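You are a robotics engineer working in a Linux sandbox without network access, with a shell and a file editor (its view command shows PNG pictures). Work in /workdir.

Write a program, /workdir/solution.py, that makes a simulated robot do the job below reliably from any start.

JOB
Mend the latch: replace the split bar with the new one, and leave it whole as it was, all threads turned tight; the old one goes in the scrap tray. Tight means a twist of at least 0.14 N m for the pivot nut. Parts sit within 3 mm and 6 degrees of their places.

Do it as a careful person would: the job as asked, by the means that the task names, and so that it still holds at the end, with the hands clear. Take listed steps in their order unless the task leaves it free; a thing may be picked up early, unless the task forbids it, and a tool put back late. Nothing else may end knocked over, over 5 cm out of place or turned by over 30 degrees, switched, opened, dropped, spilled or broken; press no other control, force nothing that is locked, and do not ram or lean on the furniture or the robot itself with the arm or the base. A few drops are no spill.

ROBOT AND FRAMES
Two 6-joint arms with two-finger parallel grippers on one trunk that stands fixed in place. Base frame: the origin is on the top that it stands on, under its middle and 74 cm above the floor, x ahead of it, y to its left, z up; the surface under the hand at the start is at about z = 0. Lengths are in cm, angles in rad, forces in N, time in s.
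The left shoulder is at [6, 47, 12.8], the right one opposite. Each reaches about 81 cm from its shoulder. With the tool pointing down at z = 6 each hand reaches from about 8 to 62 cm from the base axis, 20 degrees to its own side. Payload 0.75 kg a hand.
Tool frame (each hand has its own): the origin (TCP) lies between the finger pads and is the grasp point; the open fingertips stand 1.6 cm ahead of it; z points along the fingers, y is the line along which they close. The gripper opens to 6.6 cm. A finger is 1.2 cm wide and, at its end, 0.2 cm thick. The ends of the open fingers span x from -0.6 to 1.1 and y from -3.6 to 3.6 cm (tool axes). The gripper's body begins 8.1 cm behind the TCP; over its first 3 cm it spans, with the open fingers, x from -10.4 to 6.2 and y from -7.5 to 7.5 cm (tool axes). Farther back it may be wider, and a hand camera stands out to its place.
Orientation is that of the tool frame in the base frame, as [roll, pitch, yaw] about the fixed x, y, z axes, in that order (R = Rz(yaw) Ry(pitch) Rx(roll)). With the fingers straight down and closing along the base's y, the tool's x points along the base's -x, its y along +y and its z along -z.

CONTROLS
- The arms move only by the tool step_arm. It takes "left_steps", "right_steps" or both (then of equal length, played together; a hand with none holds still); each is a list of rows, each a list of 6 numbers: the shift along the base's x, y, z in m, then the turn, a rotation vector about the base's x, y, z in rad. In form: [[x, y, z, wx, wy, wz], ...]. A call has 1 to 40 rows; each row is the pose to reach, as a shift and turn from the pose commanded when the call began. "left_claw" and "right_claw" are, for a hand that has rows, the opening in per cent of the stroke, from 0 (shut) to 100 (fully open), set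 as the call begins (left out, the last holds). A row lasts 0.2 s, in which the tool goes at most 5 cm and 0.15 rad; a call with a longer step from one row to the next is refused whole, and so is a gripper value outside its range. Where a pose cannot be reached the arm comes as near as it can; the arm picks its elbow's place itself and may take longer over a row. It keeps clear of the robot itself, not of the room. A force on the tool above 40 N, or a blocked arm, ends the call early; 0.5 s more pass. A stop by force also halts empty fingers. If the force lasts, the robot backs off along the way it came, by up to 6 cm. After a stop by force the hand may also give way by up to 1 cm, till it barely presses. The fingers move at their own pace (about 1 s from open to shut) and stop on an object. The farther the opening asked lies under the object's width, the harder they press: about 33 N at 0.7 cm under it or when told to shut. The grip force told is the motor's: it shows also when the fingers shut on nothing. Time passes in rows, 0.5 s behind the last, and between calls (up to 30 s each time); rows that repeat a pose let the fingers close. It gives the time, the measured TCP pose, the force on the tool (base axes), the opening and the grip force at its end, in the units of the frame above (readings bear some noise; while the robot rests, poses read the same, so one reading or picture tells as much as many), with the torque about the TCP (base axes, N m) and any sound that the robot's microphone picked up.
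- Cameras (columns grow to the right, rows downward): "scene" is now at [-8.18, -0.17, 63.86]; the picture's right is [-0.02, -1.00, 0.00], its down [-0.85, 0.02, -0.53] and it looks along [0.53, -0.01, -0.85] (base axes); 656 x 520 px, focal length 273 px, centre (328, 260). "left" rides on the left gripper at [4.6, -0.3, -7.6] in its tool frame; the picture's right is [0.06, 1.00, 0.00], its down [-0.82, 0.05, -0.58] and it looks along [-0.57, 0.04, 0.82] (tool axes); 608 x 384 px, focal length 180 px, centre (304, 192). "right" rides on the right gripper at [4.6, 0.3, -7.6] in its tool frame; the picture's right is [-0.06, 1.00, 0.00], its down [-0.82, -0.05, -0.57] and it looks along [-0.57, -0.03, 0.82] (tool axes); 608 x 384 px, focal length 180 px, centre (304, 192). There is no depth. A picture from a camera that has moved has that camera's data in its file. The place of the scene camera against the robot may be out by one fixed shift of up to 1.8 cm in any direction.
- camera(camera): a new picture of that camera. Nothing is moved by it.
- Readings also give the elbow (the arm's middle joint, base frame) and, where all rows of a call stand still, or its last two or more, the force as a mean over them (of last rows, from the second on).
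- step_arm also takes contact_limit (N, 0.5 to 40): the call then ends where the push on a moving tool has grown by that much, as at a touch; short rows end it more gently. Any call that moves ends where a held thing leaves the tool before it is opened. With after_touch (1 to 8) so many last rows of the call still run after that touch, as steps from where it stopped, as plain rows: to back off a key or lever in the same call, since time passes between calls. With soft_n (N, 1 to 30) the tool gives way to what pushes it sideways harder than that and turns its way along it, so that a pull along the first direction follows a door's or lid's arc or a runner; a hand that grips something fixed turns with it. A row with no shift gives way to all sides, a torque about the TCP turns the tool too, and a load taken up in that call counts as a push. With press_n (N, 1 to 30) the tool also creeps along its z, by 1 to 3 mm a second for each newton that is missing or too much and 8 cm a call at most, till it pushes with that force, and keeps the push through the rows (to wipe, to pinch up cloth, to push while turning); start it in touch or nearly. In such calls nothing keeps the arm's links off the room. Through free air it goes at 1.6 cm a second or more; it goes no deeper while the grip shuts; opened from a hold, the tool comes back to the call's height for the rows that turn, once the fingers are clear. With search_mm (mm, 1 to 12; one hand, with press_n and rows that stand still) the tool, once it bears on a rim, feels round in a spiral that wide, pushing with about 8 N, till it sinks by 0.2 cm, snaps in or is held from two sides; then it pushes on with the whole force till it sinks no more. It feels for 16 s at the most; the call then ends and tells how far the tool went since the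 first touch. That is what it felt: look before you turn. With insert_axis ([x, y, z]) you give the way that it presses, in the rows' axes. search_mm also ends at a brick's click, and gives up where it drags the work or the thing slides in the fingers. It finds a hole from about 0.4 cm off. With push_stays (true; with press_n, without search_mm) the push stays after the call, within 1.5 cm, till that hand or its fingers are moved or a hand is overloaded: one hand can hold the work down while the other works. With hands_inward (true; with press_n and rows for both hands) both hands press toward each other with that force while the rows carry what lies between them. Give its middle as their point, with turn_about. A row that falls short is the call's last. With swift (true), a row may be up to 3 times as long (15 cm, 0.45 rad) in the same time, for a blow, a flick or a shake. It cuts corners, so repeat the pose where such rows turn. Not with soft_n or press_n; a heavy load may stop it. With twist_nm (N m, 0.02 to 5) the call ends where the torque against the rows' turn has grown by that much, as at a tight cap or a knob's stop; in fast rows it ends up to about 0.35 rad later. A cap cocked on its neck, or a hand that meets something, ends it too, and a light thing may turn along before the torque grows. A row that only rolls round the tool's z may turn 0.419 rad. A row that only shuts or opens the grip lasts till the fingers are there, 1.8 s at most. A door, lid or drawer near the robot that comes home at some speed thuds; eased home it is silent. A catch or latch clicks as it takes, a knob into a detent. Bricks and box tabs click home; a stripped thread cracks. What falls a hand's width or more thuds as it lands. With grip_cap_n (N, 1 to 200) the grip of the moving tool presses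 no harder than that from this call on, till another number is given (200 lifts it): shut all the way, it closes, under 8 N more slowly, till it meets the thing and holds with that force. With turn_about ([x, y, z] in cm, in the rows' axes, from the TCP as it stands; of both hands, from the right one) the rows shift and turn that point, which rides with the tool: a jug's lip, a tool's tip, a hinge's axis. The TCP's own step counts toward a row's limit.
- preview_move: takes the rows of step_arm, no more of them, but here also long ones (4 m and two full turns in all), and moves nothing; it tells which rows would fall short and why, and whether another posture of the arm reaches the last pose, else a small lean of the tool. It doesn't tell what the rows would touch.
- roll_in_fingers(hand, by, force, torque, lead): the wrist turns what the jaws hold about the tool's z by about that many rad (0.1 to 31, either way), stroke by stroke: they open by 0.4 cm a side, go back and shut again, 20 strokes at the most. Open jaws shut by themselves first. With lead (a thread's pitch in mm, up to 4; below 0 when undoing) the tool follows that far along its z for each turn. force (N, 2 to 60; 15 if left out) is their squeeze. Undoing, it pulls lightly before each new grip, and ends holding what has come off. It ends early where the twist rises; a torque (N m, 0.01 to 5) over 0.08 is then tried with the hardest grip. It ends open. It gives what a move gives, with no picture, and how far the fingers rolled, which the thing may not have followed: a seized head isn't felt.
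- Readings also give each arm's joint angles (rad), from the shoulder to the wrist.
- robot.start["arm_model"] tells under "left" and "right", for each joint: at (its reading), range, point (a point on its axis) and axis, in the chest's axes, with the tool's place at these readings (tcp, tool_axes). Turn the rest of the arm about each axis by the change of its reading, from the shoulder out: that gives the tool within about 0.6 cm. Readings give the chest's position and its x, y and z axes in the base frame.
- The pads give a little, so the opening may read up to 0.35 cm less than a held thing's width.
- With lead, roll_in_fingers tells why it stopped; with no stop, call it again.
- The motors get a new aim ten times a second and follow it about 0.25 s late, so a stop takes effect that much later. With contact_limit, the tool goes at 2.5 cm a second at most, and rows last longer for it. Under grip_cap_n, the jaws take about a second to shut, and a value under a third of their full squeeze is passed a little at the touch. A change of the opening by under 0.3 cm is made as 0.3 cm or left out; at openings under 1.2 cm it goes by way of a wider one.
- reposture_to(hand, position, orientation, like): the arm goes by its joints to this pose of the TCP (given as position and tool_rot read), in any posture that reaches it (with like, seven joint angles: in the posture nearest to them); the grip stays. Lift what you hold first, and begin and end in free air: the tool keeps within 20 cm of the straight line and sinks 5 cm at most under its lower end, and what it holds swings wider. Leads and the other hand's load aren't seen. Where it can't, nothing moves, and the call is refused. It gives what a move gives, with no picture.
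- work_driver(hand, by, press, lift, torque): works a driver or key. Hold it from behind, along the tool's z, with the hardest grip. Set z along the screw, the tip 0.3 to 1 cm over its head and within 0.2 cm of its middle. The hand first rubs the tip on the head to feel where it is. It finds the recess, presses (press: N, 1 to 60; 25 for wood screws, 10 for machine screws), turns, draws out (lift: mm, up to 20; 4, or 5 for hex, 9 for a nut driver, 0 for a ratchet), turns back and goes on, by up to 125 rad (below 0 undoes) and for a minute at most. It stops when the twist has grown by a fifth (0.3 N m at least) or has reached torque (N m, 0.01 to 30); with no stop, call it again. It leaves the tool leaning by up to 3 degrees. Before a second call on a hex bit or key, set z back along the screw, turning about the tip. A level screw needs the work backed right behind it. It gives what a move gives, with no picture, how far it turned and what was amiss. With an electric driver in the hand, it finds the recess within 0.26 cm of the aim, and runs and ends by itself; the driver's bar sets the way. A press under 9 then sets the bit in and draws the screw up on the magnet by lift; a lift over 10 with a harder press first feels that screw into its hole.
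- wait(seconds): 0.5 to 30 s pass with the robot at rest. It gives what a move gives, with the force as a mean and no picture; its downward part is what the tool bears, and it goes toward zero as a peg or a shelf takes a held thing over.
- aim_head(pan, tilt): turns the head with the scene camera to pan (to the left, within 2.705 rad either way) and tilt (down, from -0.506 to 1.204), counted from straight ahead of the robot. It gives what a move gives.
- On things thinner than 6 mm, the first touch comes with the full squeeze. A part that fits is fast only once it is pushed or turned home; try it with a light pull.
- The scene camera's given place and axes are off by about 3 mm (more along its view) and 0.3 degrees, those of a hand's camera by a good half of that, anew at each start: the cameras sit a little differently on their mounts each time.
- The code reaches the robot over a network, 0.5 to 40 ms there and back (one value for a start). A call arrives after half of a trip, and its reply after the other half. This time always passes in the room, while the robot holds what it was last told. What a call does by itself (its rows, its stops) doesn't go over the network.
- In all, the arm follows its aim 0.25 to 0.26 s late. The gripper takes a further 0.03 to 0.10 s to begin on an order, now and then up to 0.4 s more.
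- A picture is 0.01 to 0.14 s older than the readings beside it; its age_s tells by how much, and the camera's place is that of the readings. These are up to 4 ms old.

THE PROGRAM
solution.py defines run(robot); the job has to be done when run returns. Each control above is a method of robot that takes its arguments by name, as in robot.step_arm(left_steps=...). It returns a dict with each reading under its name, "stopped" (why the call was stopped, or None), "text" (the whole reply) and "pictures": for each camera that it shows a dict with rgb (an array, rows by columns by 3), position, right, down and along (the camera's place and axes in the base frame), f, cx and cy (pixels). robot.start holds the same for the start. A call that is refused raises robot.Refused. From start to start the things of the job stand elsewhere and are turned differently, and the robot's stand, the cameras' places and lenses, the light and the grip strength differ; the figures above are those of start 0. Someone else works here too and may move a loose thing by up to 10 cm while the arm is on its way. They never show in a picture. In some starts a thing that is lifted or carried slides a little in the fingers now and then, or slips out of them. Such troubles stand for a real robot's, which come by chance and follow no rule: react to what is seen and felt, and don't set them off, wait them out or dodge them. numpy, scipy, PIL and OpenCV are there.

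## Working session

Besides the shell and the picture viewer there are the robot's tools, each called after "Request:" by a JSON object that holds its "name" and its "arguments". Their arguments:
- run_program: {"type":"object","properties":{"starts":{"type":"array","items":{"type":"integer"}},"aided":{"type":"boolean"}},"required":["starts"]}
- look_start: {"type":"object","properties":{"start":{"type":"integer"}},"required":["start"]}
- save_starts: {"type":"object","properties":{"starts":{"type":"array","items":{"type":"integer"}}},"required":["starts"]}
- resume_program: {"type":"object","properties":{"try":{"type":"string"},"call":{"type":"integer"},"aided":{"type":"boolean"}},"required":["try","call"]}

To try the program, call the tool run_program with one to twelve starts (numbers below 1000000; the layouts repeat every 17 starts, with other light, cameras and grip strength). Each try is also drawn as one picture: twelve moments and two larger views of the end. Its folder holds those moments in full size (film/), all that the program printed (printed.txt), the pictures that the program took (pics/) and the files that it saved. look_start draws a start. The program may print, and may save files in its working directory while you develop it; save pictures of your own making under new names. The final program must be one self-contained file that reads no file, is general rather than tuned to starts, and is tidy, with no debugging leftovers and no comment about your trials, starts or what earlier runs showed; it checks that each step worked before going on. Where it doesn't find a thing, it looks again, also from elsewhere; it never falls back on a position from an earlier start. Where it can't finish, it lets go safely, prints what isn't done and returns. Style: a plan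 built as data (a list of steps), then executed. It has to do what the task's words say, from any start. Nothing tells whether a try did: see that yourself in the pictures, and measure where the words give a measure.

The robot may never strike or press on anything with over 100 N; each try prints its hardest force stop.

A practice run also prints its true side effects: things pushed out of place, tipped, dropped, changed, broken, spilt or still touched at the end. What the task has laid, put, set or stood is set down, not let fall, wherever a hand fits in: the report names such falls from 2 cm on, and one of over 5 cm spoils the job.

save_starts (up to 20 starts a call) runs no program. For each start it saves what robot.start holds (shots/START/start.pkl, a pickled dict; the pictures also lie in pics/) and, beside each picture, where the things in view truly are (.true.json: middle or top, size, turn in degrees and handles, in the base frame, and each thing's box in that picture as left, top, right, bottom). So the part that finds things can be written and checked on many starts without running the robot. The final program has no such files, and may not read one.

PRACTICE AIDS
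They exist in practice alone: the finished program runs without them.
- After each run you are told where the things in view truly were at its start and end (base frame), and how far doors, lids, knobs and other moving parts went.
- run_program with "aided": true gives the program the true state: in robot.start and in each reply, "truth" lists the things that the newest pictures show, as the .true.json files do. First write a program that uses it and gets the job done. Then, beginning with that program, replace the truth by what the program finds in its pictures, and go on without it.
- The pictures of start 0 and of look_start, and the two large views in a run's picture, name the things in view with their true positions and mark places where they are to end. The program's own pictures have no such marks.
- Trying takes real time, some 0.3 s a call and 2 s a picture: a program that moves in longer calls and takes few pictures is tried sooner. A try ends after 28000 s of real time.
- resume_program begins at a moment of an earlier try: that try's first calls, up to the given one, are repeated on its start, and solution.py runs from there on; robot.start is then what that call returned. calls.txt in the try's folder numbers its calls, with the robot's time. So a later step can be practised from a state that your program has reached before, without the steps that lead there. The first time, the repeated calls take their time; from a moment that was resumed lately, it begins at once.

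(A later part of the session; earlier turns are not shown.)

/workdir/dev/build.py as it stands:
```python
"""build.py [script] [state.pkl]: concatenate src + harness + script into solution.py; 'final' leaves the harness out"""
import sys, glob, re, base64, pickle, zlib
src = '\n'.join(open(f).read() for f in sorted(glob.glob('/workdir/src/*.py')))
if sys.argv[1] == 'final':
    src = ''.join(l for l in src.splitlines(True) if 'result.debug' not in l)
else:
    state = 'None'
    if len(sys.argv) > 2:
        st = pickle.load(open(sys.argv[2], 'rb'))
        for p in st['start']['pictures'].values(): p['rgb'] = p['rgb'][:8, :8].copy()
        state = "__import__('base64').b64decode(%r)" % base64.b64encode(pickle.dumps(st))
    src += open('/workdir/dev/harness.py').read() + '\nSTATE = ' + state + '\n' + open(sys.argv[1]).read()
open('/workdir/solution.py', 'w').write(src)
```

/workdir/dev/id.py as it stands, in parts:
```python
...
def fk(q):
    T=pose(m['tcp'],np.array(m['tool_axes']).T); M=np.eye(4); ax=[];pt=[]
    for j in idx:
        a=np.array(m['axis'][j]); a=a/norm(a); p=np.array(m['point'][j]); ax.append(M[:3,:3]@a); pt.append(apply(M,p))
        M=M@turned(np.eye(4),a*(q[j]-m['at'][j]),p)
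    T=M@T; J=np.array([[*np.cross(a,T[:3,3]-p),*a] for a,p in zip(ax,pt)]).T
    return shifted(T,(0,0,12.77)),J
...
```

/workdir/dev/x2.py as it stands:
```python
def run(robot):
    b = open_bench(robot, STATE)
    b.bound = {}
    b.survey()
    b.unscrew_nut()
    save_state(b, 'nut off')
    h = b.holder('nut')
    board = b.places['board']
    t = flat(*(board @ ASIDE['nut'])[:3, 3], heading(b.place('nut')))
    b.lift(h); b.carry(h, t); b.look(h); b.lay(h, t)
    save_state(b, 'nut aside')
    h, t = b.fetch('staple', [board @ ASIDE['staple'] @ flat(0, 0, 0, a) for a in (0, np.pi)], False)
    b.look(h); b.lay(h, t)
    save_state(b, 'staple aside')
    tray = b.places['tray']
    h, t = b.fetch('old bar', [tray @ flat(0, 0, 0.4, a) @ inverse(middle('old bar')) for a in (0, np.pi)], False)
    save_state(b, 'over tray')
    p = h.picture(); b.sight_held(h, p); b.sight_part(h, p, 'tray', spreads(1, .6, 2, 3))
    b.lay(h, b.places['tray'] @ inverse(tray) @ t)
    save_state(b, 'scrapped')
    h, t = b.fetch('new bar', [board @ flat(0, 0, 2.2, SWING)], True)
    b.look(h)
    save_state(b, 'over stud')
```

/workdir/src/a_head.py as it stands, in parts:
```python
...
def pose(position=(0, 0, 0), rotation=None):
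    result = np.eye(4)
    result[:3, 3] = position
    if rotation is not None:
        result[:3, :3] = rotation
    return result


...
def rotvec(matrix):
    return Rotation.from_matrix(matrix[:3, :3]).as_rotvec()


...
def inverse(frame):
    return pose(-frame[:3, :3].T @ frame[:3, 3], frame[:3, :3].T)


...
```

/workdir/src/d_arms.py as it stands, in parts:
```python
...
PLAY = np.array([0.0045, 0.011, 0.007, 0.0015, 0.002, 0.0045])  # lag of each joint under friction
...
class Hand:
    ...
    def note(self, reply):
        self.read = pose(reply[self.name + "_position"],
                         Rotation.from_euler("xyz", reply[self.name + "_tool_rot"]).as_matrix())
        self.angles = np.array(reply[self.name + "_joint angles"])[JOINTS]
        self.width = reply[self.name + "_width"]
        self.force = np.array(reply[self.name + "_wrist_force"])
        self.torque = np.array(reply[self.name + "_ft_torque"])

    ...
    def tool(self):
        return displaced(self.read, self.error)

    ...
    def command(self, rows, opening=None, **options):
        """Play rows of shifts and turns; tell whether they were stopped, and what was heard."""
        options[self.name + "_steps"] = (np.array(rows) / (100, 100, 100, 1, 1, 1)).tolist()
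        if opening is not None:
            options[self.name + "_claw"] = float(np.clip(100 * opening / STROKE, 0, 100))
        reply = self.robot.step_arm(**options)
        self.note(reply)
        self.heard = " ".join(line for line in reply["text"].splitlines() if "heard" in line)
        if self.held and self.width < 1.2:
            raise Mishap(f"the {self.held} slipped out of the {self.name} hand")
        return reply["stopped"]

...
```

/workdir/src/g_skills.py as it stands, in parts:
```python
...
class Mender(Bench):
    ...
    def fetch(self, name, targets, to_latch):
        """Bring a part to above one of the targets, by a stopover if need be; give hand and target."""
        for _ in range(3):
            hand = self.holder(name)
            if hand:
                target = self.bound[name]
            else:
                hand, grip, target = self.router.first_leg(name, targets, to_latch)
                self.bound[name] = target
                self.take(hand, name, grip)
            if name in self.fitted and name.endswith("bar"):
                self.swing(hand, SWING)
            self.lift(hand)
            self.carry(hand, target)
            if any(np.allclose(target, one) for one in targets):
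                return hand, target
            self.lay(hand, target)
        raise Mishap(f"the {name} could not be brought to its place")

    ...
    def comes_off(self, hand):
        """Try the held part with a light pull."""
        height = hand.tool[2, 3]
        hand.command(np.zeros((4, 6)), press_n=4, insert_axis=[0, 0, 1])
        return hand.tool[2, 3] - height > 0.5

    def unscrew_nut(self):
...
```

```bash
cd /workdir; cut -c1-230 runs/010_start1/printed.txt | sed -n '17,140p'
```

```text
#5 l t21 26x[ 10.6  -15.37 -10.84  -0.    -0.    -2.83] {'left_claw': 68.18181818181819} p [34.16, 21.18, 14.32] r [-3.105, 0.024, 0.328] F [-4.6, 4.7, -0.4] T [0.08, 0.04, 0.1] w 4.51 
#6 l t23 8x[ 2.83 -4.36 -2.83 -0.03 -0.02 -0.71] {'left_claw': 68.18181818181819} p [36.88, 16.84, 11.34] r [3.138, 0.019, -0.386] F [-4.9, 5.1, -1.4] T [0.06, 0.09, 0.09] w 4.51 
#7 camera left new bar[14.8, 13.3, 2.0] y68.0 t0 staple[38.3, 2.0, 3.6] y-90.0 t0 nut[37.7, 18.0, 4.9] y-90.0 t0 split bar[37.7, 6.0, 4.2] y-90.0 t0
     fit13 board sup 0.96 ext 142 at [37.66 17.22 -0.1 ] yaw 1.5 tilt 2.1 change [ 0.71  0.44 -0.09] [-1.85 -1.04  1.59]
#8 l t25 2x[ 1.04  1.17 -2.   -0.04 -0.04  0.05] {'contact_limit': 15} p [37.9, 17.62, 8.89] r [3.121, -0.028, -0.36] F [3.5, -4.3, -0.4] T [0.07, 0.01, -0.02] w 4.51 
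#9 l t26 2x[-0.63 -0.23  0.49 -0.    0.    0.01]  p [37.63, 17.63, 9.1] r [3.117, -0.024, -0.344] F [6.2, -5.6, -1.0] T [0.05, -0.06, -0.08] w 4.51 
#10 l t27 2x[-0.18 -0.03  0.25  0.   -0.   -0.01]  p [37.44, 17.65, 9.4] r [3.121, -0.026, -0.351] F [5.0, -3.6, -1.7] T [-0.12, -0.07, 0.07] w 4.51 
#11 camera left new bar[14.8, 13.3, 2.0] y68.0 t0 staple[38.3, 2.0, 3.6] y-90.0 t0 nut[37.7, 18.0, 4.9] y-90.0 t0 split bar[37.7, 6.0, 4.2] y-90.0 t0
     fit14 board sup 0.98 ext 132 at [36.77 17.18  0.02] yaw -0.1 tilt 0.1 change [0.01 0.04 0.02] [-0.06 -0.01  0.05]
#12 l t30 3x[ 0.41  0.52 -4.44  0.01  0.01  0.01] {'contact_limit': 15} p [37.58, 17.76, 6.22] r [3.117, -0.035, -0.354] F [-0.1, -0.9, 3.0] T [0.08, 0.06, 0.07] w 4.51 
#13 l t31 2x[-0.07 -0.77  0.06 -0.01 -0.    0.  ]  p [37.47, 17.6, 5.8] r [3.121, -0.028, -0.347] F [-3.6, 3.7, 0.1] T [0.04, 0.05, -0.04] w 4.51 
#14 l t32 1x[0. 0. 0. 0. 0. 0.] {'left_claw': 0.0} p [37.47, 17.5, 5.82] r [3.119, -0.031, -0.347] F [-3.8, 4.8, 0.2] T [-0.04, -0.03, -0.07] w 3.03 
#15 l t36 14x[ 0.    0.    0.   -0.11  0.18  5.49]  p [37.52, 17.39, 5.88] r [3.124, -0.028, -1.149] F [1.4, -0.1, 6.7] T [0.15, 0.29, -0.12] w 3.0 
#16 l t37 4x[0. 0. 0. 0. 0. 0.] {'press_n': 4, 'insert_axis': [0, 0, 1]} p [37.51, 17.39, 5.9] r [3.124, -0.03, -1.142] F [2.6, -1.1, -12.4] T [-0.3, -0.18, -0.07] w 3.0 
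#17 l t38 1x[0. 0. 0. 0. 0. 0.] {'left_claw': 68.18181818181819} p [37.38, 17.61, 5.98] r [3.124, -0.017, -1.143] F [0.6, -0.3, -3.0] T [-0.05, -0.02, -0.06] w 4.48 
#18 l t41 14x[ 0.    0.    0.   -0.06 -0.13 -5.49]  p [37.56, 17.22, 6.34] r [-3.14, -0.009, -0.34] F [4.2, -5.5, -1.5] T [0.07, -0.03, 0.09] w 4.48 
#19 l t42 2x[-0.01  0.87  0.15 -0.04 -0.01 -0.  ]  p [37.56, 18.03, 6.53] r [3.119, -0.039, -0.351] F [4.8, -5.3, -0.5] T [0.07, 0.0, 0.03] w 4.48 
#20 l t43 2x[-0.19 -0.5  -0.55  0.    0.01  0.01]  p [37.37, 17.95, 6.51] r [3.112, -0.033, -0.342] F [-3.6, 3.3, -1.0] T [-0.06, -0.06, -0.09] w 4.48 
#21 l t44 2x[ 0.13 -0.35 -0.49  0.01  0.   -0.01]  p [37.58, 17.5, 6.02] r [3.113, -0.028, -0.345] F [-2.9, 2.3, 0.7] T [0.04, 0.05, 0.05] w 4.48 
#22 l t45 1x[0. 0. 0. 0. 0. 0.] {'left_claw': 0.0} p [37.65, 17.46, 6.03] r [3.113, -0.03, -0.347] F [-3.9, 4.1, -0.3] T [-0.31, -0.06, 0.04] w 3.03 
#23 l t49 14x[ 0.    0.    0.   -0.1   0.19  5.49]  p [37.55, 17.28, 6.07] r [3.123, -0.039, -1.152] F [4.1, -2.1, 5.4] T [0.02, 0.38, -0.07] w 3.03 
#24 l t50 4x[0. 0. 0. 0. 0. 0.] {'press_n': 4, 'insert_axis': [0, 0, 1]} p [37.55, 17.29, 6.1] r [3.122, -0.039, -1.145] F [4.2, -3.3, -13.3] T [-0.28, -0.21, -0.08] w 3.03 
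#25 l t51 1x[0. 0. 0. 0. 0. 0.] {'left_claw': 68.18181818181819} p [37.33, 17.5, 6.22] r [3.117, -0.028, -1.14] F [2.9, -2.4, -2.9] T [-0.08, -0.05, -0.06] w 4.51 
#26 l t54 14x[ 0.    0.    0.   -0.06 -0.18 -5.49]  p [37.5, 17.3, 6.48] r [3.136, -0.005, -0.341] F [5.1, -6.1, -0.4] T [-0.01, -0.02, 0.01] w 4.51 
#27 l t56 2x[ 0.09  0.68  0.13 -0.03 -0.02 -0.01]  p [37.53, 17.79, 6.66] r [3.117, -0.033, -0.357] F [6.3, -5.4, -1.5] T [0.1, 0.05, 0.05] w 4.51 
#28 l t56 2x[-0.28 -0.31 -1.    0.01  0.01  0.  ]  p [37.5, 17.7, 6.54] r [3.109, -0.04, -0.356] F [1.6, -1.0, 1.3] T [0.09, 0.04, -0.01] w 4.51 
#29 l t57 2x[ 0.09 -0.18 -0.29  0.01  0.    0.01]  p [37.45, 17.8, 6.07] r [3.117, -0.03, -0.349] F [-3.6, 3.6, 0.2] T [-0.04, -0.04, -0.05] w 4.51 
#30 l t58 1x[0. 0. 0. 0. 0. 0.] {'left_claw': 0.0} p [37.25, 17.61, 6.03] r [3.114, -0.026, -0.349] F [-2.8, 2.0, 0.2] T [-0.31, 0.15, -0.07] w 3.0 
#31 l t62 14x[ 0.    0.    0.   -0.06  0.17  5.49]  p [37.41, 17.69, 6.09] r [3.119, -0.031, -1.148] F [0.6, 0.7, 7.1] T [-0.15, 0.07, -0.09] w 3.0 
#32 l t63 4x[0. 0. 0. 0. 0. 0.] {'press_n': 4, 'insert_axis': [0, 0, 1]} p [37.41, 17.69, 6.12] r [3.119, -0.031, -1.138] F [2.1, -1.4, -13.7] T [-0.27, -0.33, -0.05] w 3.0 
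#33 l t64 1x[0. 0. 0. 0. 0. 0.] {'left_claw': 68.18181818181819} p [37.18, 17.87, 6.31] r [3.112, -0.015, -1.14] F [-0.9, 0.4, -3.8] T [-0.06, -0.04, -0.04] w 4.51 
#34 l t68 14x[ 0.    0.    0.   -0.14 -0.12 -5.49]  p [37.3, 17.48, 6.55] r [-3.135, -0.001, -0.337] F [5.5, -5.8, -1.8] T [0.03, 0.02, 0.04] w 4.51 
#35 l t68 2x[ 0.25  0.55  0.25 -0.05 -0.02 -0.01]  p [37.43, 17.97, 6.83] r [3.109, -0.04, -0.36] F [5.8, -6.6, -1.6] T [0.09, 0.06, 0.01] w 4.51 
#36 l t70 2x[ 0.01 -0.4  -0.6   0.01  0.01  0.01]  p [37.44, 17.97, 6.8] r [3.114, -0.04, -0.353] F [-4.9, 5.3, 0.8] T [-0.06, -0.02, -0.03] w 4.51 
#37 l t70 2x[ 0.03 -0.36 -0.57  0.01  0.01  0.  ]  p [37.52, 17.83, 6.1] r [3.117, -0.029, -0.353] F [-3.6, 4.4, 1.5] T [0.07, 0.07, -0.06] w 4.51 
#38 l t72 2x[ 0.   -0.18  0.14  0.   -0.    0.  ]  p [37.61, 17.52, 6.31] r [3.119, -0.024, -0.344] F [-3.2, 4.5, -0.4] T [0.03, 0.06, -0.07] w 4.51 
#39 l t72 1x[0. 0. 0. 0. 0. 0.] {'left_claw': 0.0} p [37.65, 17.45, 6.32] r [3.117, -0.028, -0.344] F [-1.2, 1.7, 1.0] T [0.0, 0.02, -0.02] w 3.03 
#40 l t76 14x[ 0.    0.    0.   -0.07  0.14  5.49]  p [37.57, 17.29, 6.27] r [3.113, -0.024, -1.147] F [3.0, -1.1, 5.6] T [-0.05, 0.49, -0.1] w 3.03 
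#41 l t77 4x[0. 0. 0. 0. 0. 0.] {'press_n': 4, 'insert_axis': [0, 0, 1]} p [37.56, 17.29, 6.29] r [3.114, -0.026, -1.142] F [0.9, -1.4, -13.8] T [-0.28, -0.24, -0.11] w 3.03 
#42 l t78 1x[0. 0. 0. 0. 0. 0.] {'left_claw': 68.18181818181819} p [37.45, 17.48, 6.45] r [3.114, -0.012, -1.133] F [0.7, 0.0, -3.7] T [-0.07, 0.0, -0.06] w 4.51 
#43 l t81 14x[ 0.    0.    0.   -0.14 -0.09 -5.5 ]  p [37.48, 17.05, 6.77] r [-3.133, -0.003, -0.346] F [6.0, -5.2, -1.2] T [0.07, -0.02, 0.03] w 4.51 
#44 l t82 2x[ 0.3   0.75  0.21 -0.05 -0.02  0.  ]  p [37.82, 17.8, 7.11] r [3.112, -0.04, -0.349] F [6.5, -5.5, -0.9] T [0.07, 0.02, 0.1] w 4.51 
#45 l t83 2x[-0.39 -0.18 -0.99  0.01  0.01 -0.  ]  p [37.8, 17.82, 6.92] r [3.11, -0.047, -0.349] F [-1.3, 1.6, 1.1] T [-0.04, -0.05, 0.05] w 4.51 
#46 l t84 2x[-0.1  -0.4  -0.32  0.01  0.01 -0.  ]  p [37.35, 17.64, 6.26] r [3.119, -0.026, -0.358] F [-3.9, 4.6, -0.2] T [-0.07, -0.07, -0.05] w 4.51 
#47 l t85 1x[0. 0. 0. 0. 0. 0.] {'left_claw': 0.0} p [37.4, 17.55, 6.27] r [3.117, -0.03, -0.36] F [-3.5, 2.7, 2.5] T [-0.04, 0.01, -0.03] w 3.0 
#48 l t89 14x[ 0.    0.    0.   -0.09  0.16  5.51]  p [37.45, 17.53, 6.35] r [3.121, -0.031, -1.136] F [3.5, -1.8, 4.9] T [-0.04, 0.28, -0.11] w 3.0 
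#49 l t90 4x[0. 0. 0. 0. 0. 0.] {'press_n': 4, 'insert_axis': [0, 0, 1]} p [37.45, 17.54, 6.37] r [3.122, -0.031, -1.131] F [2.0, -0.9, -11.7] T [-0.28, -0.21, -0.09] w 3.0 
#50 l t91 1x[0. 0. 0. 0. 0. 0.] {'left_claw': 68.18181818181819} p [37.18, 17.75, 6.46] r [3.115, -0.014, -1.131] F [0.4, 0.2, -3.9] T [-0.04, -0.08, -0.04] w 4.48 
#51 l t94 14x[ 0.    0.    0.   -0.12 -0.1  -5.5 ]  p [37.34, 17.35, 6.77] r [-3.133, -0.004, -0.344] F [5.2, -5.6, -1.1] T [0.07, 0.05, 0.09] w 4.48 
#52 l t95 2x[ 0.18  0.65  0.25 -0.05 -0.02 -0.01]  p [37.44, 17.89, 7.08] r [3.114, -0.04, -0.358] F [5.4, -5.0, -0.7] T [0.07, 0.02, 0.04] w 4.48 
#53 l t96 2x[-0.1  -0.41 -0.57  0.01  0.01  0.  ]  p [37.35, 17.85, 7.1] r [3.11, -0.037, -0.356] F [-4.4, 4.0, -0.8] T [-0.02, -0.09, 0.03] w 4.48 
#54 l t97 2x[ 0.17 -0.27 -0.64  0.01  0.    0.01]  p [37.43, 17.69, 6.38] r [3.114, -0.026, -0.347] F [-3.9, 4.6, 0.7] T [0.04, 0.08, -0.04] w 4.48 
#55 l t99 1x[0. 0. 0. 0. 0. 0.] {'left_claw': 0.0} p [37.4, 17.55, 6.34] r [3.114, -0.026, -0.349] F [-4.7, 5.0, 0.6] T [-0.11, -0.01, -0.05] w 3.03 
#56 l t102 14x[ 0.    0.    0.   -0.07  0.18  5.49]  p [37.47, 17.58, 6.44] r [3.112, -0.033, -1.141] F [-0.1, 0.6, 8.2] T [0.05, 0.43, -0.09] w 3.03 
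#57 l t104 4x[0. 0. 0. 0. 0. 0.] {'press_n': 4, 'insert_axis': [0, 0, 1]} p [37.46, 17.58, 6.47] r [3.114, -0.033, -1.134] F [1.0, 0.1, -14.5] T [-0.31, -0.05, -0.08] w 3.03 
#58 l t104 1x[0. 0. 0. 0. 0. 0.] {'left_claw': 68.18181818181819} p [37.4, 17.69, 6.69] r [3.113, -0.021, -1.136] F [-0.1, 0.0, -3.9] T [-0.08, -0.05, -0.08] w 4.55 
#59 l t108 14x[ 0.    0.    0.   -0.1  -0.15 -5.49]  p [37.58, 17.21, 6.95] r [3.138, -0.005, -0.342] F [5.0, -6.0, -1.2] T [-0.02, -0.05, 0.05] w 4.55 
#60 l t109 2x[-0.08  0.85  0.18 -0.04 -0.02 -0.01]  p [37.56, 18.04, 7.33] r [3.109, -0.038, -0.353] F [4.6, -5.8, -1.5] T [0.03, 0.06, 0.06] w 4.55 
#61 l t110 2x[ 0.   -0.5  -0.67  0.01  0.    0.  ]  p [37.73, 17.96, 7.22] r [3.108, -0.045, -0.347] F [-3.5, 4.9, 0.2] T [-0.05, -0.01, -0.05] w 4.55 
#62 l t111 2x[-0.25 -0.34 -0.66  0.01  0.01 -0.  ]  p [37.26, 17.61, 6.5] r [3.122, -0.026, -0.356] F [-4.4, 4.5, 0.4] T [-0.07, -0.02, -0.04] w 4.55 
#63 l t112 1x[0. 0. 0. 0. 0. 0.] {'left_claw': 0.0} p [37.28, 17.56, 6.5] r [3.123, -0.03, -0.356] F [-2.9, 3.9, 1.1] T [-0.02, 0.0, -0.09] w 3.0 
#64 l t115 14x[ 0.    0.    0.   -0.1   0.15  5.5 ]  p [37.43, 17.62, 6.64] r [3.128, -0.031, -1.143] F [2.4, -0.2, 6.6] T [0.03, 0.25, -0.08] w 3.0 
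#65 l t116 4x[0. 0. 0. 0. 0. 0.] {'press_n': 4, 'insert_axis': [0, 0, 1]} p [37.2, 17.69, 6.81] r [3.124, -0.016, -1.136] F [0.7, 0.4, -3.1] T [-0.03, -0.02, -0.1] w 3.0 
#66 l t117 1x[0. 0. 0. 0. 0. 0.] {'left_claw': 68.18181818181819} p [37.13, 17.75, 6.86] r [3.122, -0.014, -1.136] F [0.1, 0.1, -3.0] T [-0.08, -0.1, -0.03] w 4.48 
#67 l t121 14x[ 0.    0.    0.   -0.08 -0.11 -5.5 ]  p [37.23, 17.33, 7.13] r [-3.133, -0.003, -0.34] F [6.2, -5.6, -1.2] T [0.02, -0.01, 0.05] w 4.48 
#68 l t122 2x[ 0.17  0.66  0.11 -0.05 -0.02 -0.01]  p [37.43, 17.89, 7.24] r [3.119, -0.039, -0.366] F [5.6, -4.7, -0.2] T [0.08, 0.02, 0.09] w 4.48 
#69 l t123 2x[-0.06 -0.61 -0.55  0.    0.01  0.01]  p [37.46, 17.65, 7.25] r [3.11, -0.046, -0.359] F [-1.4, 2.4, 0.3] T [0.09, 0.0, -0.08] w 4.48 
#70 l t124 2x[ 0.06  0.01 -0.58  0.01  0.01  0.01]  p [37.3, 17.76, 6.6] r [3.117, -0.024, -0.349] F [-4.6, 5.7, -0.4] T [-0.09, -0.02, -0.04] w 4.48 
#71 l t125 1x[0. 0. 0. 0. 0. 0.] {'left_claw': 0.0} p [37.37, 17.61, 6.73] r [3.112, -0.028, -0.347] F [-2.5, 3.6, 1.1] T [-0.01, -0.07, -0.01] w 3.0 
#72 l t128 14x[ 0.    0.    0.   -0.07  0.18  5.49]  p [37.83, 17.51, 6.79] r [3.128, -0.042, -1.145] F [4.4, -2.1, 4.6] T [0.09, 0.06, -0.08] w 3.0 
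#73 l t130 4x[0. 0. 0. 0. 0. 0.] {'press_n': 4, 'insert_axis': [0, 0, 1]} p [37.39, 17.73, 6.82] r [3.113, -0.021, -1.136] F [1.1, 0.5, -2.6] T [-0.01, -0.07, -0.04] w 2.96 
#74 l t131 1x[0. 0. 0. 0. 0. 0.] {'left_claw': 68.18181818181819} p [37.36, 17.75, 6.86] r [3.113, -0.019, -1.136] F [-0.8, 0.8, -2.8] T [-0.02, -0.11, -0.03] w 4.48 
#75 l t134 14x[ 0.    0.    0.   -0.12 -0.13 -5.49]  p [37.5, 17.39, 7.09] r [3.142, 0.0, -0.337] F [5.9, -5.1, -1.2] T [0.02, -0.04, 0.05] w 4.48 
#76 l t135 2x[ 0.04  0.63  0.2  -0.04 -0.03 -0.01]  p [37.46, 17.88, 7.33] r [3.112, -0.04, -0.361] F [4.7, -6.1, -0.9] T [0.06, 0.05, 0.05] w 4.48 
#77 l t136 2x[-0.06 -0.53 -0.48  0.01  0.01  0.01]  p [37.49, 17.85, 7.32] r [3.112, -0.044, -0.354] F [-4.1, 2.9, -0.1] T [-0.03, -0.04, -0.09] w 4.48 
#78 l t137 2x[-0.04 -0.27 -0.59  0.01  0.01  0.01]  p [37.42, 17.56, 6.76] r [3.114, -0.026, -0.345] F [-4.4, 5.3, -0.6] T [-0.05, -0.07, -0.07] w 4.48 
#79 l t138 1x[0. 0. 0. 0. 0. 0.] {'left_claw': 0.0} p [37.47, 17.51, 6.76] r [3.112, -0.03, -0.345] F [-1.6, 2.5, 0.2] T [0.05, 0.03, -0.06] w 0.0 
Traceback (most recent call last):
  File "solution.py", line 1096, in run
    b.unscrew_nut()
    ~~~~~~~~~~~~~^^
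  File "solution.py", line 1025, in unscrew_nut
    self.regrip(hand, -SWEEP, min(height, 4.5))
    ~~~~~~~~~~~^^^^^^^^^^^^^^^^^^^^^^^^^^^^^^^^
  File "solution.py", line 1007, in regrip
    self.grasp(hand, "nut")
    ~~~~~~~~~~^^^^^^^^^^^^^
  File "solution.py", line 914, in grasp
    raise Mishap(f"the fingers did not get hold of the {name}")
<run_path>.Mishap: the fingers did not get hold of the nut
```

```bash
cd /workdir && cat dev/e7.py dev/id.py dev/id2.py; ls runs/008_start0; head -c 1500 runs/010_start1/calls.txt
```

```text
def run(robot):
    b = Bot(robot); log=[]
    b.goto('right',[24,-36,25],down(0))
    cmd_p, cmd_R = b.pose('left')
    rng=np.random.default_rng(1)
    def go(p,R,hold=1):
        nonlocal cmd_p,cmd_R
        rep=b.rel('left',p-cmd_p,Rot.from_matrix(R@cmd_R.T).as_rotvec(),hold=hold)
        cmd_p,cmd_R=np.array(p,float),R
        log.append((cmd_p,cmd_R,dict((k,v) for k,v in rep.items() if k!='pictures')))
    for base,yaw in (([37.7,14,12],-90),([38.3,2,12],0)):
        base=np.array(base,float); R=down(yaw)
        go(base,R)
        for ax in range(3):
            for k in (1,2,3,4,3,2,1,0,-1,-2,-3,-4,-3,-2,-1,0):
                go(base+np.eye(3)[ax]*.3*k,R)
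        for k in range(25):
            go(base+rng.normal(size=3)*.6,Rot.from_rotvec(rng.normal(size=3)*.02).as_matrix()@R)
        go(base,R); 
        for k in range(3): go(base,R,5)
        for k in (1,2,3,4,3,2,1,0,-1,-2): go(base,Rot.from_rotvec([0,0,.01*k]).as_matrix()@R)
    pickle.dump((robot.start['arm_model'],log),open('ident.pkl','wb'))
exec(open('/workdir/src/a_head.py').read())
import pickle,sys
np.set_printoptions(precision=2,suppress=True,linewidth=220)
am,log=pickle.load(open(sys.argv[1],'rb')); m=am['left']
idx=[0,1,3,4,5,6]
def fk(q):
    T=pose(m['tcp'],np.array(m['tool_axes']).T); M=np.eye(4); ax=[];pt=[]
    for j in idx:
        a=np.array(m['axis'][j]); a=a/norm(a); p=np.array(m['point'][j]); ax.append(M[:3,:3]@a); pt.append(apply(M,p))
        M=M@turned(np.eye(4),a*(q[j]-m['at'][j]),p)
    T=M@T; J=np.array([[*np.cross(a,T[:3,3]-p),*a] for a,p in zip(ax,pt)]).T
    return shifted(T,(0,0,12.77)),J
prev=None
for p,R,r in log:
    q=np.array(r['left_joint angles']); T,J=fk(q)
    read=pose(r['left_position'],Rotation.from_euler('xyz',r['left_tool_rot']).as_matrix())
    e=np.linalg.solve(J,np.r_[p-read[:3,3],rotvec(pose(p,R)@inverse(read))])
    tau=J.T@np.r_[np.array(r['left_wrist_force'])/100,r['left_ft_torque']]
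    print(p,'read-cmd',read[:3,3]-p,'e(mrad)',(e*1000).round().astype(int),'dq',((q-prev)[idx]*1000).round().astype(int) if prev is not None else '','tau',tau,'fkerr %.2f'%norm(T[:3,3]-read[:3,3]))
    prev=q
import sys
src=open('/workdir/dev/id.py').read().split('prev=None')[0]
exec(src)
E=[];Q=[]
for p,R,r in log:
    q=np.array(r['left_joint angles']); T,J=fk(q)
    read=pose(r['left_position'],Rotation.from_euler('xyz',r['left_tool_rot']).as_matrix())
    E.append(np.linalg.solve(J,np.r_[p-read[:3,3],rotvec(pose(p,R)@inverse(read))])*1000); Q.append(q[idx]*1000)
E=np.array(E);Q=np.array(Q);dQ=np.diff(Q,axis=0,prepend=Q[:1])
for sl in (slice(1,88),slice(89,176)):
    for j in range(6):
        e,d=E[sl,j],dQ[sl,j]
        f=lambda m:'%5.1f±%3.1f(n%2d)'%(e[m].mean(),e[m].std(),m.sum()) if m.sum() else ' '*15
        print(j,'small+',f((d>2)&(d<15)),'small-',f((d<-2)&(d>-15)),'big+',f(d>=15),'big-',f(d<=-15),'still range',e[abs(d)<1].min().round() if (abs(d)<1).any() else '',e[abs(d)<1].max().round() if (abs(d)<1).any() else '')
calls.txt
film
film.png
ident.pkl
pics
printed.txt
solution.py
1 2.2 s step_arm
2 4.9 s step_arm
3 6.0 s aim_head
4 6.1 s camera
5 21.0 s step_arm
6 23.2 s step_arm
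7 23.2 s camera
8 25.4 s step_arm
9 26.4 s step_arm
10 27.3 s step_arm
11 27.4 s camera
12 30.2 s step_arm
13 31.2 s step_arm
14 32.3 s step_arm
15 35.7 s step_arm
16 37.0 s step_arm
17 38.0 s step_arm
18 41.4 s step_arm
19 42.4 s step_arm
20 43.3 s step_arm
21 44.3 s step_arm
22 45.4 s step_arm
23 48.8 s step_arm
24 50.1 s step_arm
25 51.1 s step_arm
26 54.4 s step_arm
27 55.5 s step_arm
28 56.4 s step_arm
29 57.4 s step_arm
30 58.5 s step_arm
31 61.9 s step_arm
32 63.2 s step_arm
33 64.2 s step_arm
34 67.5 s step_arm
35 68.5 s step_arm
36 69.5 s step_arm
37 70.4 s step_arm
38 71.5 s step_arm
39 72.4 s step_arm
40 75.8 s step_arm
41 77.1 s step_arm
42 78.1 s step_arm
43 81.4 s step_arm
44 82.4 s step_arm
45 83.3 s step_arm
46 84.3 s step_arm
47 85.4 s step_arm
48 88.8 s step_arm
49 90.1 s step_arm
50 91.1 s step_arm
51 94.4 s step_arm
52 95.4 s step_arm
53 96.3 s step_arm
54 97.3 s step_arm
55 98.8 s step_arm
56 102.1 s step_arm
57 103.5 s step_arm
58 104.4 s step_arm
59 107.8 s step_arm
60 108.9 s step_arm
61 109.9 s step_arm
62 110.8 s step_arm
63 111.8 s step_arm
64 115.1 s step_arm
65 116.5 s step_arm
66 117.4 s step_arm
67 120.8 s step_arm
68 121.7 s step_arm
69 122.7 s step_arm
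70 123.6 s step_arm
71 125.0 s step_arm
72 128.3 s step_arm
73 129.7 s step_arm
74 130.8 s step_arm
75 134.2 s step_arm
76 135.1 s step_arm
77 136.1 s step_arm
78 137.0 s step_arm
79 138.4 s ste
```

```bash
cd /workdir && cat > dev/id3.py <<'E'
import sys
src=open('/workdir/dev/id.py').read().split('prev=None')[0]
exec(src)
E=[];T_=[]
for p,R,r in log:
    q=np.array(r['left_joint angles']); T,J=fk(q)
    read=pose(r['left_position'],Rotation.from_euler('xyz',r['left_tool_rot']).as_matrix())
    E.append(np.linalg.solve(J,np.r_[p-read[:3,3],rotvec(pose(p,R)@inverse(read))])*1000); T_.append(J.T@np.r_[np.array(r['left_wrist_force'])/100,r['left_ft_torque']])
E=np.array(E);T_=np.array(T_)
for sl in (slice(1,88),slice(89,176)):
  for j in range(6):
    A=np.c_[T_[sl,j],np.ones(len(T_[sl]))]; c=np.linalg.lstsq(A,E[sl,j],rcond=None)[0]
    print(j,'mrad per Nm %.2f offset %.1f resid %.2f std %.2f tau range'%(c[0],c[1],(A@c-E[sl,j]).std(),E[sl,j].std()),T_[sl,j].min().round(2),T_[sl,j].max().round(2))
E
for s in 0 1; do python3 dev/id3.py runs/008_start$s/ident.pkl; python3 dev/id2.py runs/008_start$s/ident.pkl; done
```

```text
0 mrad per Nm -10.03 offset 8.0 resid 4.44 std 5.29 tau range -0.63 0.64
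1 mrad per Nm 2.98 offset -16.6 resid 9.93 std 10.12 tau range -1.27 1.72
2 mrad per Nm -3.47 offset 11.1 resid 4.67 std 8.29 tau range -2.73 2.91
3 mrad per Nm -1.09 offset -20.9 resid 1.99 std 2.00 tau range -0.3 0.29
4 mrad per Nm 0.80 offset -28.0 resid 3.01 std 3.17 tau range -1.9 1.81
5 mrad per Nm -54.17 offset 13.3 resid 2.99 std 4.49 tau range -0.12 0.11
0 mrad per Nm -8.46 offset -0.2 resid 4.15 std 4.86 tau range -0.72 0.49
1 mrad per Nm 6.62 offset 1.5 resid 9.59 std 13.08 tau range -1.94 2.13
2 mrad per Nm -4.02 offset -33.8 resid 9.12 std 14.25 tau range -3.72 3.58
3 mrad per Nm -1.63 offset 0.5 resid 1.73 std 1.74 tau range -0.35 0.24
4 mrad per Nm 1.47 offset 18.9 resid 6.18 std 7.02 tau range -3.3 3.06
5 mrad per Nm -53.61 offset 0.1 resid 2.58 std 4.30 tau range -0.12 0.11
0 small+  15.3±2.4(n16) small-   3.7±2.2(n17) big+  13.9±2.1(n 5) big-   3.1±2.6(n 4) still range -0.0 16.0
1 small+  -1.0±3.9(n12) small- -24.6±3.2(n14) big+  -4.5±2.2(n 4) big- -31.2±2.3(n 4) still range -29.0 -2.0
2 small+  17.3±3.0(n20) small-   2.2±4.0(n18) big+  22.8±7.2(n 7) big-   4.6±5.1(n 7) still range 3.0 23.0
3 small+ -20.4±2.7(n 7) small- -22.2±2.9(n 8) big+ -18.4±2.2(n 8) big- -22.7±2.5(n 7) still range -22.0 -18.0
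4 small+ -26.1±2.5(n24) small- -29.1±2.4(n25) big+ -29.1±1.9(n 6) big- -31.8±4.0(n 7) still range -32.0 -24.0
5 small+  18.1±2.3(n19) small-   9.6±2.6(n18) big+  16.5±3.6(n 8) big-   7.5±3.6(n 9) still range 7.0 19.0
0 small+   5.5±1.9(n13) small-  -5.8±1.0(n10) big+   2.7±0.0(n 2) big-  -4.8±2.1(n 3) still range -8.0 7.0
1 small+  21.5±4.2(n11) small-  -9.7±2.2(n14) big+  23.8±5.2(n 9) big- -11.6±5.5(n 8) still range -8.0 17.0
2 small+ -23.4±9.4(n13) small- -41.0±6.8(n10) big+ -23.1±7.8(n27) big- -48.4±10.5(n23) still range -42.0 -16.0
3 small+   0.9±2.0(n 4) small-   1.7±1.8(n 8) big+   1.8±0.8(n 7) big-  -2.0±2.1(n 7) still range -2.0 5.0
4 small+  22.9±5.1(n20) small-  17.0±3.6(n25) big+  22.1±7.6(n15) big-  13.8±6.6(n17) still range 8.0 27.0
5 small+   4.5±2.3(n16) small-  -3.5±1.2(n13) big+   4.4±1.9(n 6) big-  -6.9±2.2(n 7) still range -6.0 6.0
0 mrad per Nm -8.08 offset 8.4 resid 3.80 std 4.20 tau range -0.54 0.46
1 mrad per Nm 3.40 offset -19.8 resid 9.58 std 9.81 tau range -0.88 1.8
2 mrad per Nm -3.51 offset 11.1 resid 4.07 std 7.75 tau range -2.66 2.8
3 mrad per Nm 3.15 offset -21.4 resid 1.84 std 1.88 tau range -0.24 0.2
4 mrad per Nm 1.20 offset -25.6 resid 3.46 std 3.75 tau range -1.92 1.77
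5 mrad per Nm -78.86 offset 11.0 resid 3.18 std 6.21 tau range -0.11 0.11
0 mrad per Nm -5.19 offset -1.1 resid 3.56 std 3.86 tau range -0.82 0.64
1 mrad per Nm 7.07 offset -5.1 resid 11.19 std 14.17 tau range -1.82 2.04
2 mrad per Nm -3.68 offset -27.0 resid 8.92 std 13.02 tau range -3.73 3.3
3 mrad per Nm -2.27 offset 3.9 resid 1.79 std 1.81 tau range -0.27 0.25
4 mrad per Nm 1.20 offset 15.1 resid 5.17 std 5.81 tau range -3.25 2.78
5 mrad per Nm -58.30 offset -0.4 resid 2.77 std 4.88 tau range -0.13 0.12
0 small+  14.4±1.7(n16) small-   4.8±0.8(n15) big+  13.2±1.8(n 6) big-   7.2±1.7(n 5) still range 4.0 15.0
1 small+  -4.6±2.3(n12) small- -27.9±2.4(n12) big+  -2.1±3.3(n 4) big- -29.4±2.4(n 4) still range -31.0 -4.0
2 small+  19.4±3.6(n22) small-   5.7±3.3(n18) big+  18.7±2.4(n 7) big-   0.0±5.4(n 7) still range 7.0 23.0
3 small+ -19.8±2.4(n 6) small- -23.9±2.8(n 6) big+ -20.4±1.5(n 6) big- -24.2±1.7(n 7) still range -25.0 -19.0
4 small+ -25.7±2.8(n25) small- -27.7±2.5(n24) big+ -18.4±4.7(n 6) big- -26.9±2.2(n 6) still range -32.0 -19.0
5 small+  16.0±2.2(n17) small-   4.4±1.7(n13) big+  19.7±3.7(n 8) big-   6.9±2.4(n11) still range 3.0 20.0
0 small+   2.6±1.5(n14) small-  -5.7±1.0(n11) big+  -0.1±0.0(n 2) big-  -4.0±1.3(n 4) still range -7.0 4.0
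1 small+  15.1±5.7(n10) small- -11.6±13.2(n16) big+  17.9±6.4(n 9) big- -16.6±3.6(n 9) still range -22.0 8.0
2 small+ -18.8±8.5(n 9) small- -25.8±6.1(n10) big+ -14.7±9.0(n30) big- -39.3±8.8(n26) still range -33.0 -14.0
3 small+   5.2±1.5(n 5) small-   4.6±2.5(n 8) big+   6.3±1.8(n 7) big-   1.8±1.6(n 7) still range -1.0 6.0
4 small+  16.4±3.5(n22) small-  11.2±3.6(n25) big+  19.3±6.0(n16) big-  11.0±6.2(n15) still range 12.0 20.0
5 small+   4.6±3.2(n13) small-  -6.3±2.5(n14) big+   2.1±1.8(n 7) big-  -6.7±1.9(n 6) still range -7.0 7.0
```

```bash
cd /workdir && python3 - <<'E'
s=open('src/g_skills.py').read()
s=s.replace('''        hand.command(np.zeros((4, 6)), press_n=4, insert_axis=[0, 0, 1])
        return hand.tool[2, 3] - height > 0.5
''','''        for _ in range(3):
            hand.command(np.zeros((5, 6)), press_n=4, insert_axis=[0, 0, 1])
            if hand.tool[2, 3] - height > 0.7:
                return True
            if hand.force[2] < -9:
                break
        return False
''')
open('src/g_skills.py','w').write(s)
s=open('src/d_arms.py').read()
s=s.replace('''        reply = self.robot.step_arm(**options)
        self.note(reply)
''','''        reply, before = self.robot.step_arm(**options), self.angles
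        self.note(reply)
        self.slack = np.where(np.abs(self.angles - before) > 0.3 * PLAY,
                              np.sign(self.angles - before), self.slack)
''')
open('src/d_arms.py','w').write(s)
E
python3 dev/build.py dev/x2.py
```

```text
(no output)
```

Request:
{"name": "run_program", "arguments": {"starts": [1], "aided": true}}

```text
start 1: the program crashed; ended at 134 s after 77 calls; force stops 0; side effects: none; picture: runs/011_start1/film.png
truly, at the start (base frame, cm): new bar middle [14.8, 13.3, 2.0], turned 68.0 degrees; latch staple middle [38.3, 2.0, 3.6], turned -90.0 degrees; latch keeper middle [35.0, -6.6, 3.6], turned -90.0 degrees; pivot nut middle [37.7, 18.0, 4.9], turned -90.0 degrees; split bar middle [37.7, 6.0, 4.2], turned -90.0 degrees; latch scrap top [36.7, -22.0, 0.4], turned -90.0 degrees; scrap tray middle [36.7, -22.0, 1.5], turned -90.0 degrees; latch leaflet middle [58.7, 12.2, 13.3], turned -90.0 degrees; front shoe middle [24.4, 47.1, 2.5], turned -90.0 degrees; shoe spring middle [26.3, 52.9, 1.4], turned -90.0 degrees; shoe spring middle [22.5, 52.9, 1.4], turned -90.0 degrees
truly, at the end (base frame, cm): new bar middle [14.8, 13.3, 2.0], turned 68.0 degrees; latch staple middle [38.3, 2.0, 3.6], turned -90.0 degrees; latch keeper middle [35.0, -6.6, 3.6], turned -90.0 degrees; pivot nut middle [32.4, 21.0, 3.5], turned -51.0 degrees; split bar middle [37.7, 6.0, 4.2], turned -90.0 degrees; latch scrap top [36.7, -22.0, 0.4], turned -90.0 degrees; latch leaflet middle [58.7, 12.2, 13.3], turned -90.0 degrees; scrap tray middle [36.7, -22.0, 1.5], turned -90.0 degrees
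.3, 0.9] T [-0.11, -0.05, -0.03] w 3.0 ["stopped in row 8 (left hand): the force on the tool changed by as much as was asked; the commanded pose now lies on the row's line, as far along as th"]
#72 l t125 1x[0. 0. 0. 0. 0. 0.] {'left_claw': 68.18181818181819} p [32.08, 20.44, 4.45] r [3.126, -0.014, -1.14] F [0.4, -0.9, -0.5] T [-0.07, -0.04, -0.01] w 4.48 
#73 l t126 4x[ 0.21 -0.17  5.6  -0.01 -0.01  0.  ]  p [32.07, 20.43, 9.31] r [3.124, -0.012, -1.141] F [1.2, 0.3, -3.7] T [-0.08, -0.02, -0.08] w 4.48 
#74 camera left new bar[14.8, 13.3, 2.0] y68.0 t0 staple[38.3, 2.0, 3.6] y-90.0 t0 nut[32.4, 21.0, 3.5] y-51.0 t0 split bar[37.7, 6.0, 4.2] y-90.0 t0
     fit19 board sup 1.00 ext 87 at [36.77 17.16 -0.04] yaw -0.2 tilt 0.1 change [-0.03  0.02 -0.05] [-0.02 -0.1   0.02]
     fit20 nut sup 0.85 ext 30 at [31.51 20.04  2.48] yaw 113.3 tilt 0.7 change [0.01 0.25 0.12] [ 0.09 -0.18 -0.  ]
=== state 74 nut aside
#75 l t131 20x[  5.89 -18.96   0.98   0.01  -0.07  -1.99] {'left_claw': 59.09090909090909} p [38.37, 1.39, 10.68] r [-3.121, -0.017, -3.112] F [-8.1, 10.4, -2.2] T [-0.07, -0.07, 0.09] w 3.89 
#76 camera left new bar[14.8, 13.3, 2.0] y68.0 t0 staple[38.3, 2.0, 3.6] y-90.0 t0 nut[32.4, 21.0, 3.5] y-51.0 t0 split bar[37.7, 6.0, 4.2] y-90.0 t0
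     fit21 board sup 0.98 ext 281 at [36.53 16.73  0.04] yaw -0.4 tilt 0.4 change [-0.24 -0.38  0.1 ] [-0.23  0.38 -0.19]
#77 l t134 2x[-0.53 -0.3  -1.78 -0.02 -0.04 -0.  ] {'contact_limit': 15} p [37.99, 0.96, 7.71] r [-3.112, 0.005, -3.133] F [1.5, -1.0, -0.5] T [0.05, 0.05, -0.02] w 3.89 ["stopped in row 2 (left hand): the force on the tool changed by as much as was asked; the commanded pose now lies on the row's line, as far along as th"]
Traceback (most recent call last):
  File "solution.py", line 1110, in run
    h, t = b.fetch('staple', [board @ ASIDE['staple'] @ flat(0, 0, 0, a) for a in (0, np.pi)], False)
           ~~~~~~~^^^^^^^^^^^^^^^^^^^^^^^^^^^^^^^^^^^^^^^^^^^^^^^^^^^^^^^^^^^^^^^^^^^^^^^^^^^^^^^^^^^
  File "solution.py", line 974, in fetch
    self.take(hand, name, grip)
    ~~~~~~~~~^^^^^^^^^^^^^^^^^^
  File "solution.py", line 909, in take
    raise Mishap(f"the fingers met something on their way to the {name}")
<run_path>.Mishap: the fingers met something on their way to the staple
```

```bash
cd /workdir; cut -c1-250 runs/011_start1/printed.txt | sed -n '/^#49 /,/^#73 /p'
```

```text
#49 l t91 1x[0. 0. 0. 0. 0. 0.] {'left_claw': 68.18181818181819} p [37.28, 17.77, 6.65] r [3.117, -0.021, -1.14] F [-0.9, 1.3, -3.2] T [-0.04, -0.08, -0.07] w 4.48 
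#50 l t94 14x[ 0.    0.    0.   -0.09 -0.13 -5.49]  p [37.31, 17.24, 6.91] r [3.14, -0.007, -0.337] F [5.3, -7.1, -0.7] T [0.08, 0.0, 0.03] w 4.48 
#51 l t95 2x[ 0.22  0.8   0.14 -0.04 -0.02 -0.  ]  p [37.49, 18.15, 7.12] r [3.119, -0.039, -0.351] F [5.1, -5.1, -0.6] T [0.08, 0.03, 0.07] w 4.48 
#52 l t96 2x[-0.05 -0.56 -0.64  0.    0.01  0.  ]  p [37.38, 17.92, 7.13] r [3.105, -0.037, -0.345] F [-3.3, 3.8, -0.2] T [0.06, 0.01, -0.01] w 4.48 
#53 l t97 2x[ 0.09 -0.29 -0.64  0.01  0.   -0.  ]  p [37.52, 17.68, 6.33] r [3.115, -0.028, -0.346] F [-5.1, 4.5, 0.1] T [-0.04, -0.03, -0.02] w 4.48 
#54 l t98 1x[0. 0. 0. 0. 0. 0.] {'left_claw': 0.0} p [37.5, 17.51, 6.34] r [3.114, -0.03, -0.347] F [-1.7, 3.1, 2.1] T [-0.1, 0.07, -0.07] w 3.03 
#55 l t102 14x[ 0.    0.    0.   -0.08  0.19  5.49]  p [37.51, 17.45, 6.44] r [3.119, -0.029, -1.145] F [0.3, 0.3, 6.8] T [-0.04, 0.33, -0.09] w 3.03 
#56 l t103 5x[0. 0. 0. 0. 0. 0.] {'press_n': 4, 'insert_axis': [0, 0, 1]} p [37.51, 17.45, 6.47] r [3.119, -0.03, -1.138] F [1.0, -0.7, -13.6] T [-0.26, -0.21, -0.07] w 3.03 
#57 l t104 1x[0. 0. 0. 0. 0. 0.] {'left_claw': 68.18181818181819} p [37.4, 17.53, 6.6] r [3.117, -0.026, -1.138] F [1.2, -1.4, -2.9] T [-0.03, -0.09, -0.02] w 4.55 
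#58 l t107 14x[ 0.    0.    0.   -0.09 -0.17 -5.49]  p [37.74, 17.23, 6.86] r [-3.14, -0.007, -0.335] F [5.5, -5.4, -0.7] T [0.06, -0.05, 0.03] w 4.55 
#59 l t108 2x[-0.21  0.8   0.31 -0.04 -0.02 -0.  ]  p [37.35, 17.85, 7.26] r [3.109, -0.037, -0.349] F [5.1, -5.1, -0.5] T [0.05, 0.04, 0.06] w 4.55 
#60 l t109 2x[ 0.03 -0.42 -0.61  0.01  0.   -0.  ]  p [37.33, 17.86, 7.25] r [3.109, -0.037, -0.351] F [-3.3, 2.9, -0.1] T [0.07, 0.04, 0.06] w 4.55 
#61 l t110 2x[ 0.14 -0.23 -0.66  0.01  0.01  0.  ]  p [37.6, 17.67, 6.58] r [3.119, -0.033, -0.349] F [-5.9, 4.2, -0.5] T [-0.09, -0.02, -0.05] w 4.55 
#62 l t111 1x[0. 0. 0. 0. 0. 0.] {'left_claw': 0.0} p [37.54, 17.49, 6.58] r [3.118, -0.032, -0.353] F [-4.1, 4.7, 0.9] T [-0.23, -0.1, -0.05] w 3.0 
#63 l t115 14x[ 0.    0.    0.   -0.09  0.17  5.5 ]  p [37.53, 17.41, 6.68] r [3.124, -0.04, -1.143] F [2.2, -1.3, 6.0] T [0.06, 0.28, -0.1] w 3.0 
#64 l t116 5x[0. 0. 0. 0. 0. 0.] {'press_n': 4, 'insert_axis': [0, 0, 1]} p [37.2, 17.65, 6.88] r [3.116, -0.018, -1.136] F [-0.7, -0.5, -4.2] T [-0.01, -0.06, -0.05] w 3.0 
#65 l t118 5x[0. 0. 0. 0. 0. 0.] {'press_n': 4, 'insert_axis': [0, 0, 1]} p [37.24, 17.6, 8.19] r [3.116, -0.018, -1.136] F [0.7, -0.2, -3.1] T [-0.06, -0.06, -0.1] w 3.0 
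=== state 65 nut off
#66 camera left new bar[14.8, 13.3, 2.0] y68.0 t0 staple[38.3, 2.0, 3.6] y-90.0 t0 nut[37.4, 18.2, 7.2] y-51.0 t2 split bar[37.7, 6.0, 4.2] y-90.0 t0
     fit15 board sup 1.00 ext 95 at [36.93 17.06 -0.  ] yaw -0.1 tilt 0.2 change [ 0.12 -0.09 -0.  ] [-0.01 -0.2   0.07]
     fit16 nut sup 0.61 ext 29 at [36.46 17.29  6.02] yaw 113.3 tilt 1.7 change [ 0.02 -0.29 -0.03] [0.67 0.21 0.  ]
#67 l t120 4x[-4.79  2.96 -1.07 -0.   -0.02  0.  ]  p [33.0, 20.32, 7.92] r [-3.14, -0.044, -1.131] F [6.2, -4.9, -1.1] T [0.01, 0.09, -0.04] w 3.0 
#68 camera left new bar[14.8, 13.3, 2.0] y68.0 t0 staple[38.3, 2.0, 3.6] y-90.0 t0 nut[33.2, 20.9, 6.9] y-50.0 t2 split bar[37.7, 6.0, 4.2] y-90.0 t0
     fit17 board sup 0.99 ext 83 at [36.74 17.08 -0.01] yaw -0.3 tilt 0.1 change [-0.05 -0.04 -0.02] [-0.09 -0.1  -0.16]
     fit18 nut sup 0.67 ext 31 at [32.39 19.99  5.84] yaw 113.8 tilt 1.0 change [ 0.02 -0.04 -0.11] [0.21 0.56 0.  ]
#69 l t121 2x[-0.43  0.02 -1.28  0.02  0.03 -0.01]  p [32.61, 20.32, 7.54] r [3.138, -0.035, -1.136] F [0.4, -0.1, 1.8] T [-0.09, -0.02, 0.01] w 3.0 
#70 l t122 2x[ 0.05 -0.34  0.06 -0.    0.    0.01]  p [32.32, 20.35, 7.18] r [3.131, -0.015, -1.136] F [-4.0, 4.9, -0.7] T [-0.1, -0.03, -0.02] w 3.0 
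#71 l t124 9x[-0.27  0.24 -4.24  0.    0.01 -0.01] {'contact_limit': 8} p [32.19, 20.36, 4.46] r [3.13, -0.019, -1.14] F [0.2, -0.3, 0.9] T [-0.11, -0.05, -0.03] w 3.0 ["stopped in row 8 (left hand): the force on the tool changed by as much as was as
#72 l t125 1x[0. 0. 0. 0. 0. 0.] {'left_claw': 68.18181818181819} p [32.08, 20.44, 4.45] r [3.126, -0.014, -1.14] F [0.4, -0.9, -0.5] T [-0.07, -0.04, -0.01] w 4.48 
#73 l t126 4x[ 0.21 -0.17  5.6  -0.01 -0.01  0.  ]  p [32.07, 20.43, 9.31] r [3.124, -0.012, -1.141] F [1.2, 0.3, -3.7] T [-0.08, -0.02, -0.08] w 4.48 
```

```bash
cd /workdir && python3 - <<'E'
import cv2,numpy as np
a=[cv2.imread(f'runs/011_start1/fit_0{n}.jpg') for n in (16,18,20)]
a=[cv2.resize(x[130:370,330:590],None,fx=2,fy=2,interpolation=cv2.INTER_CUBIC) for x in a]
cv2.imwrite('v/a.png',np.hstack(a))
E
```

```text
(no output)
```

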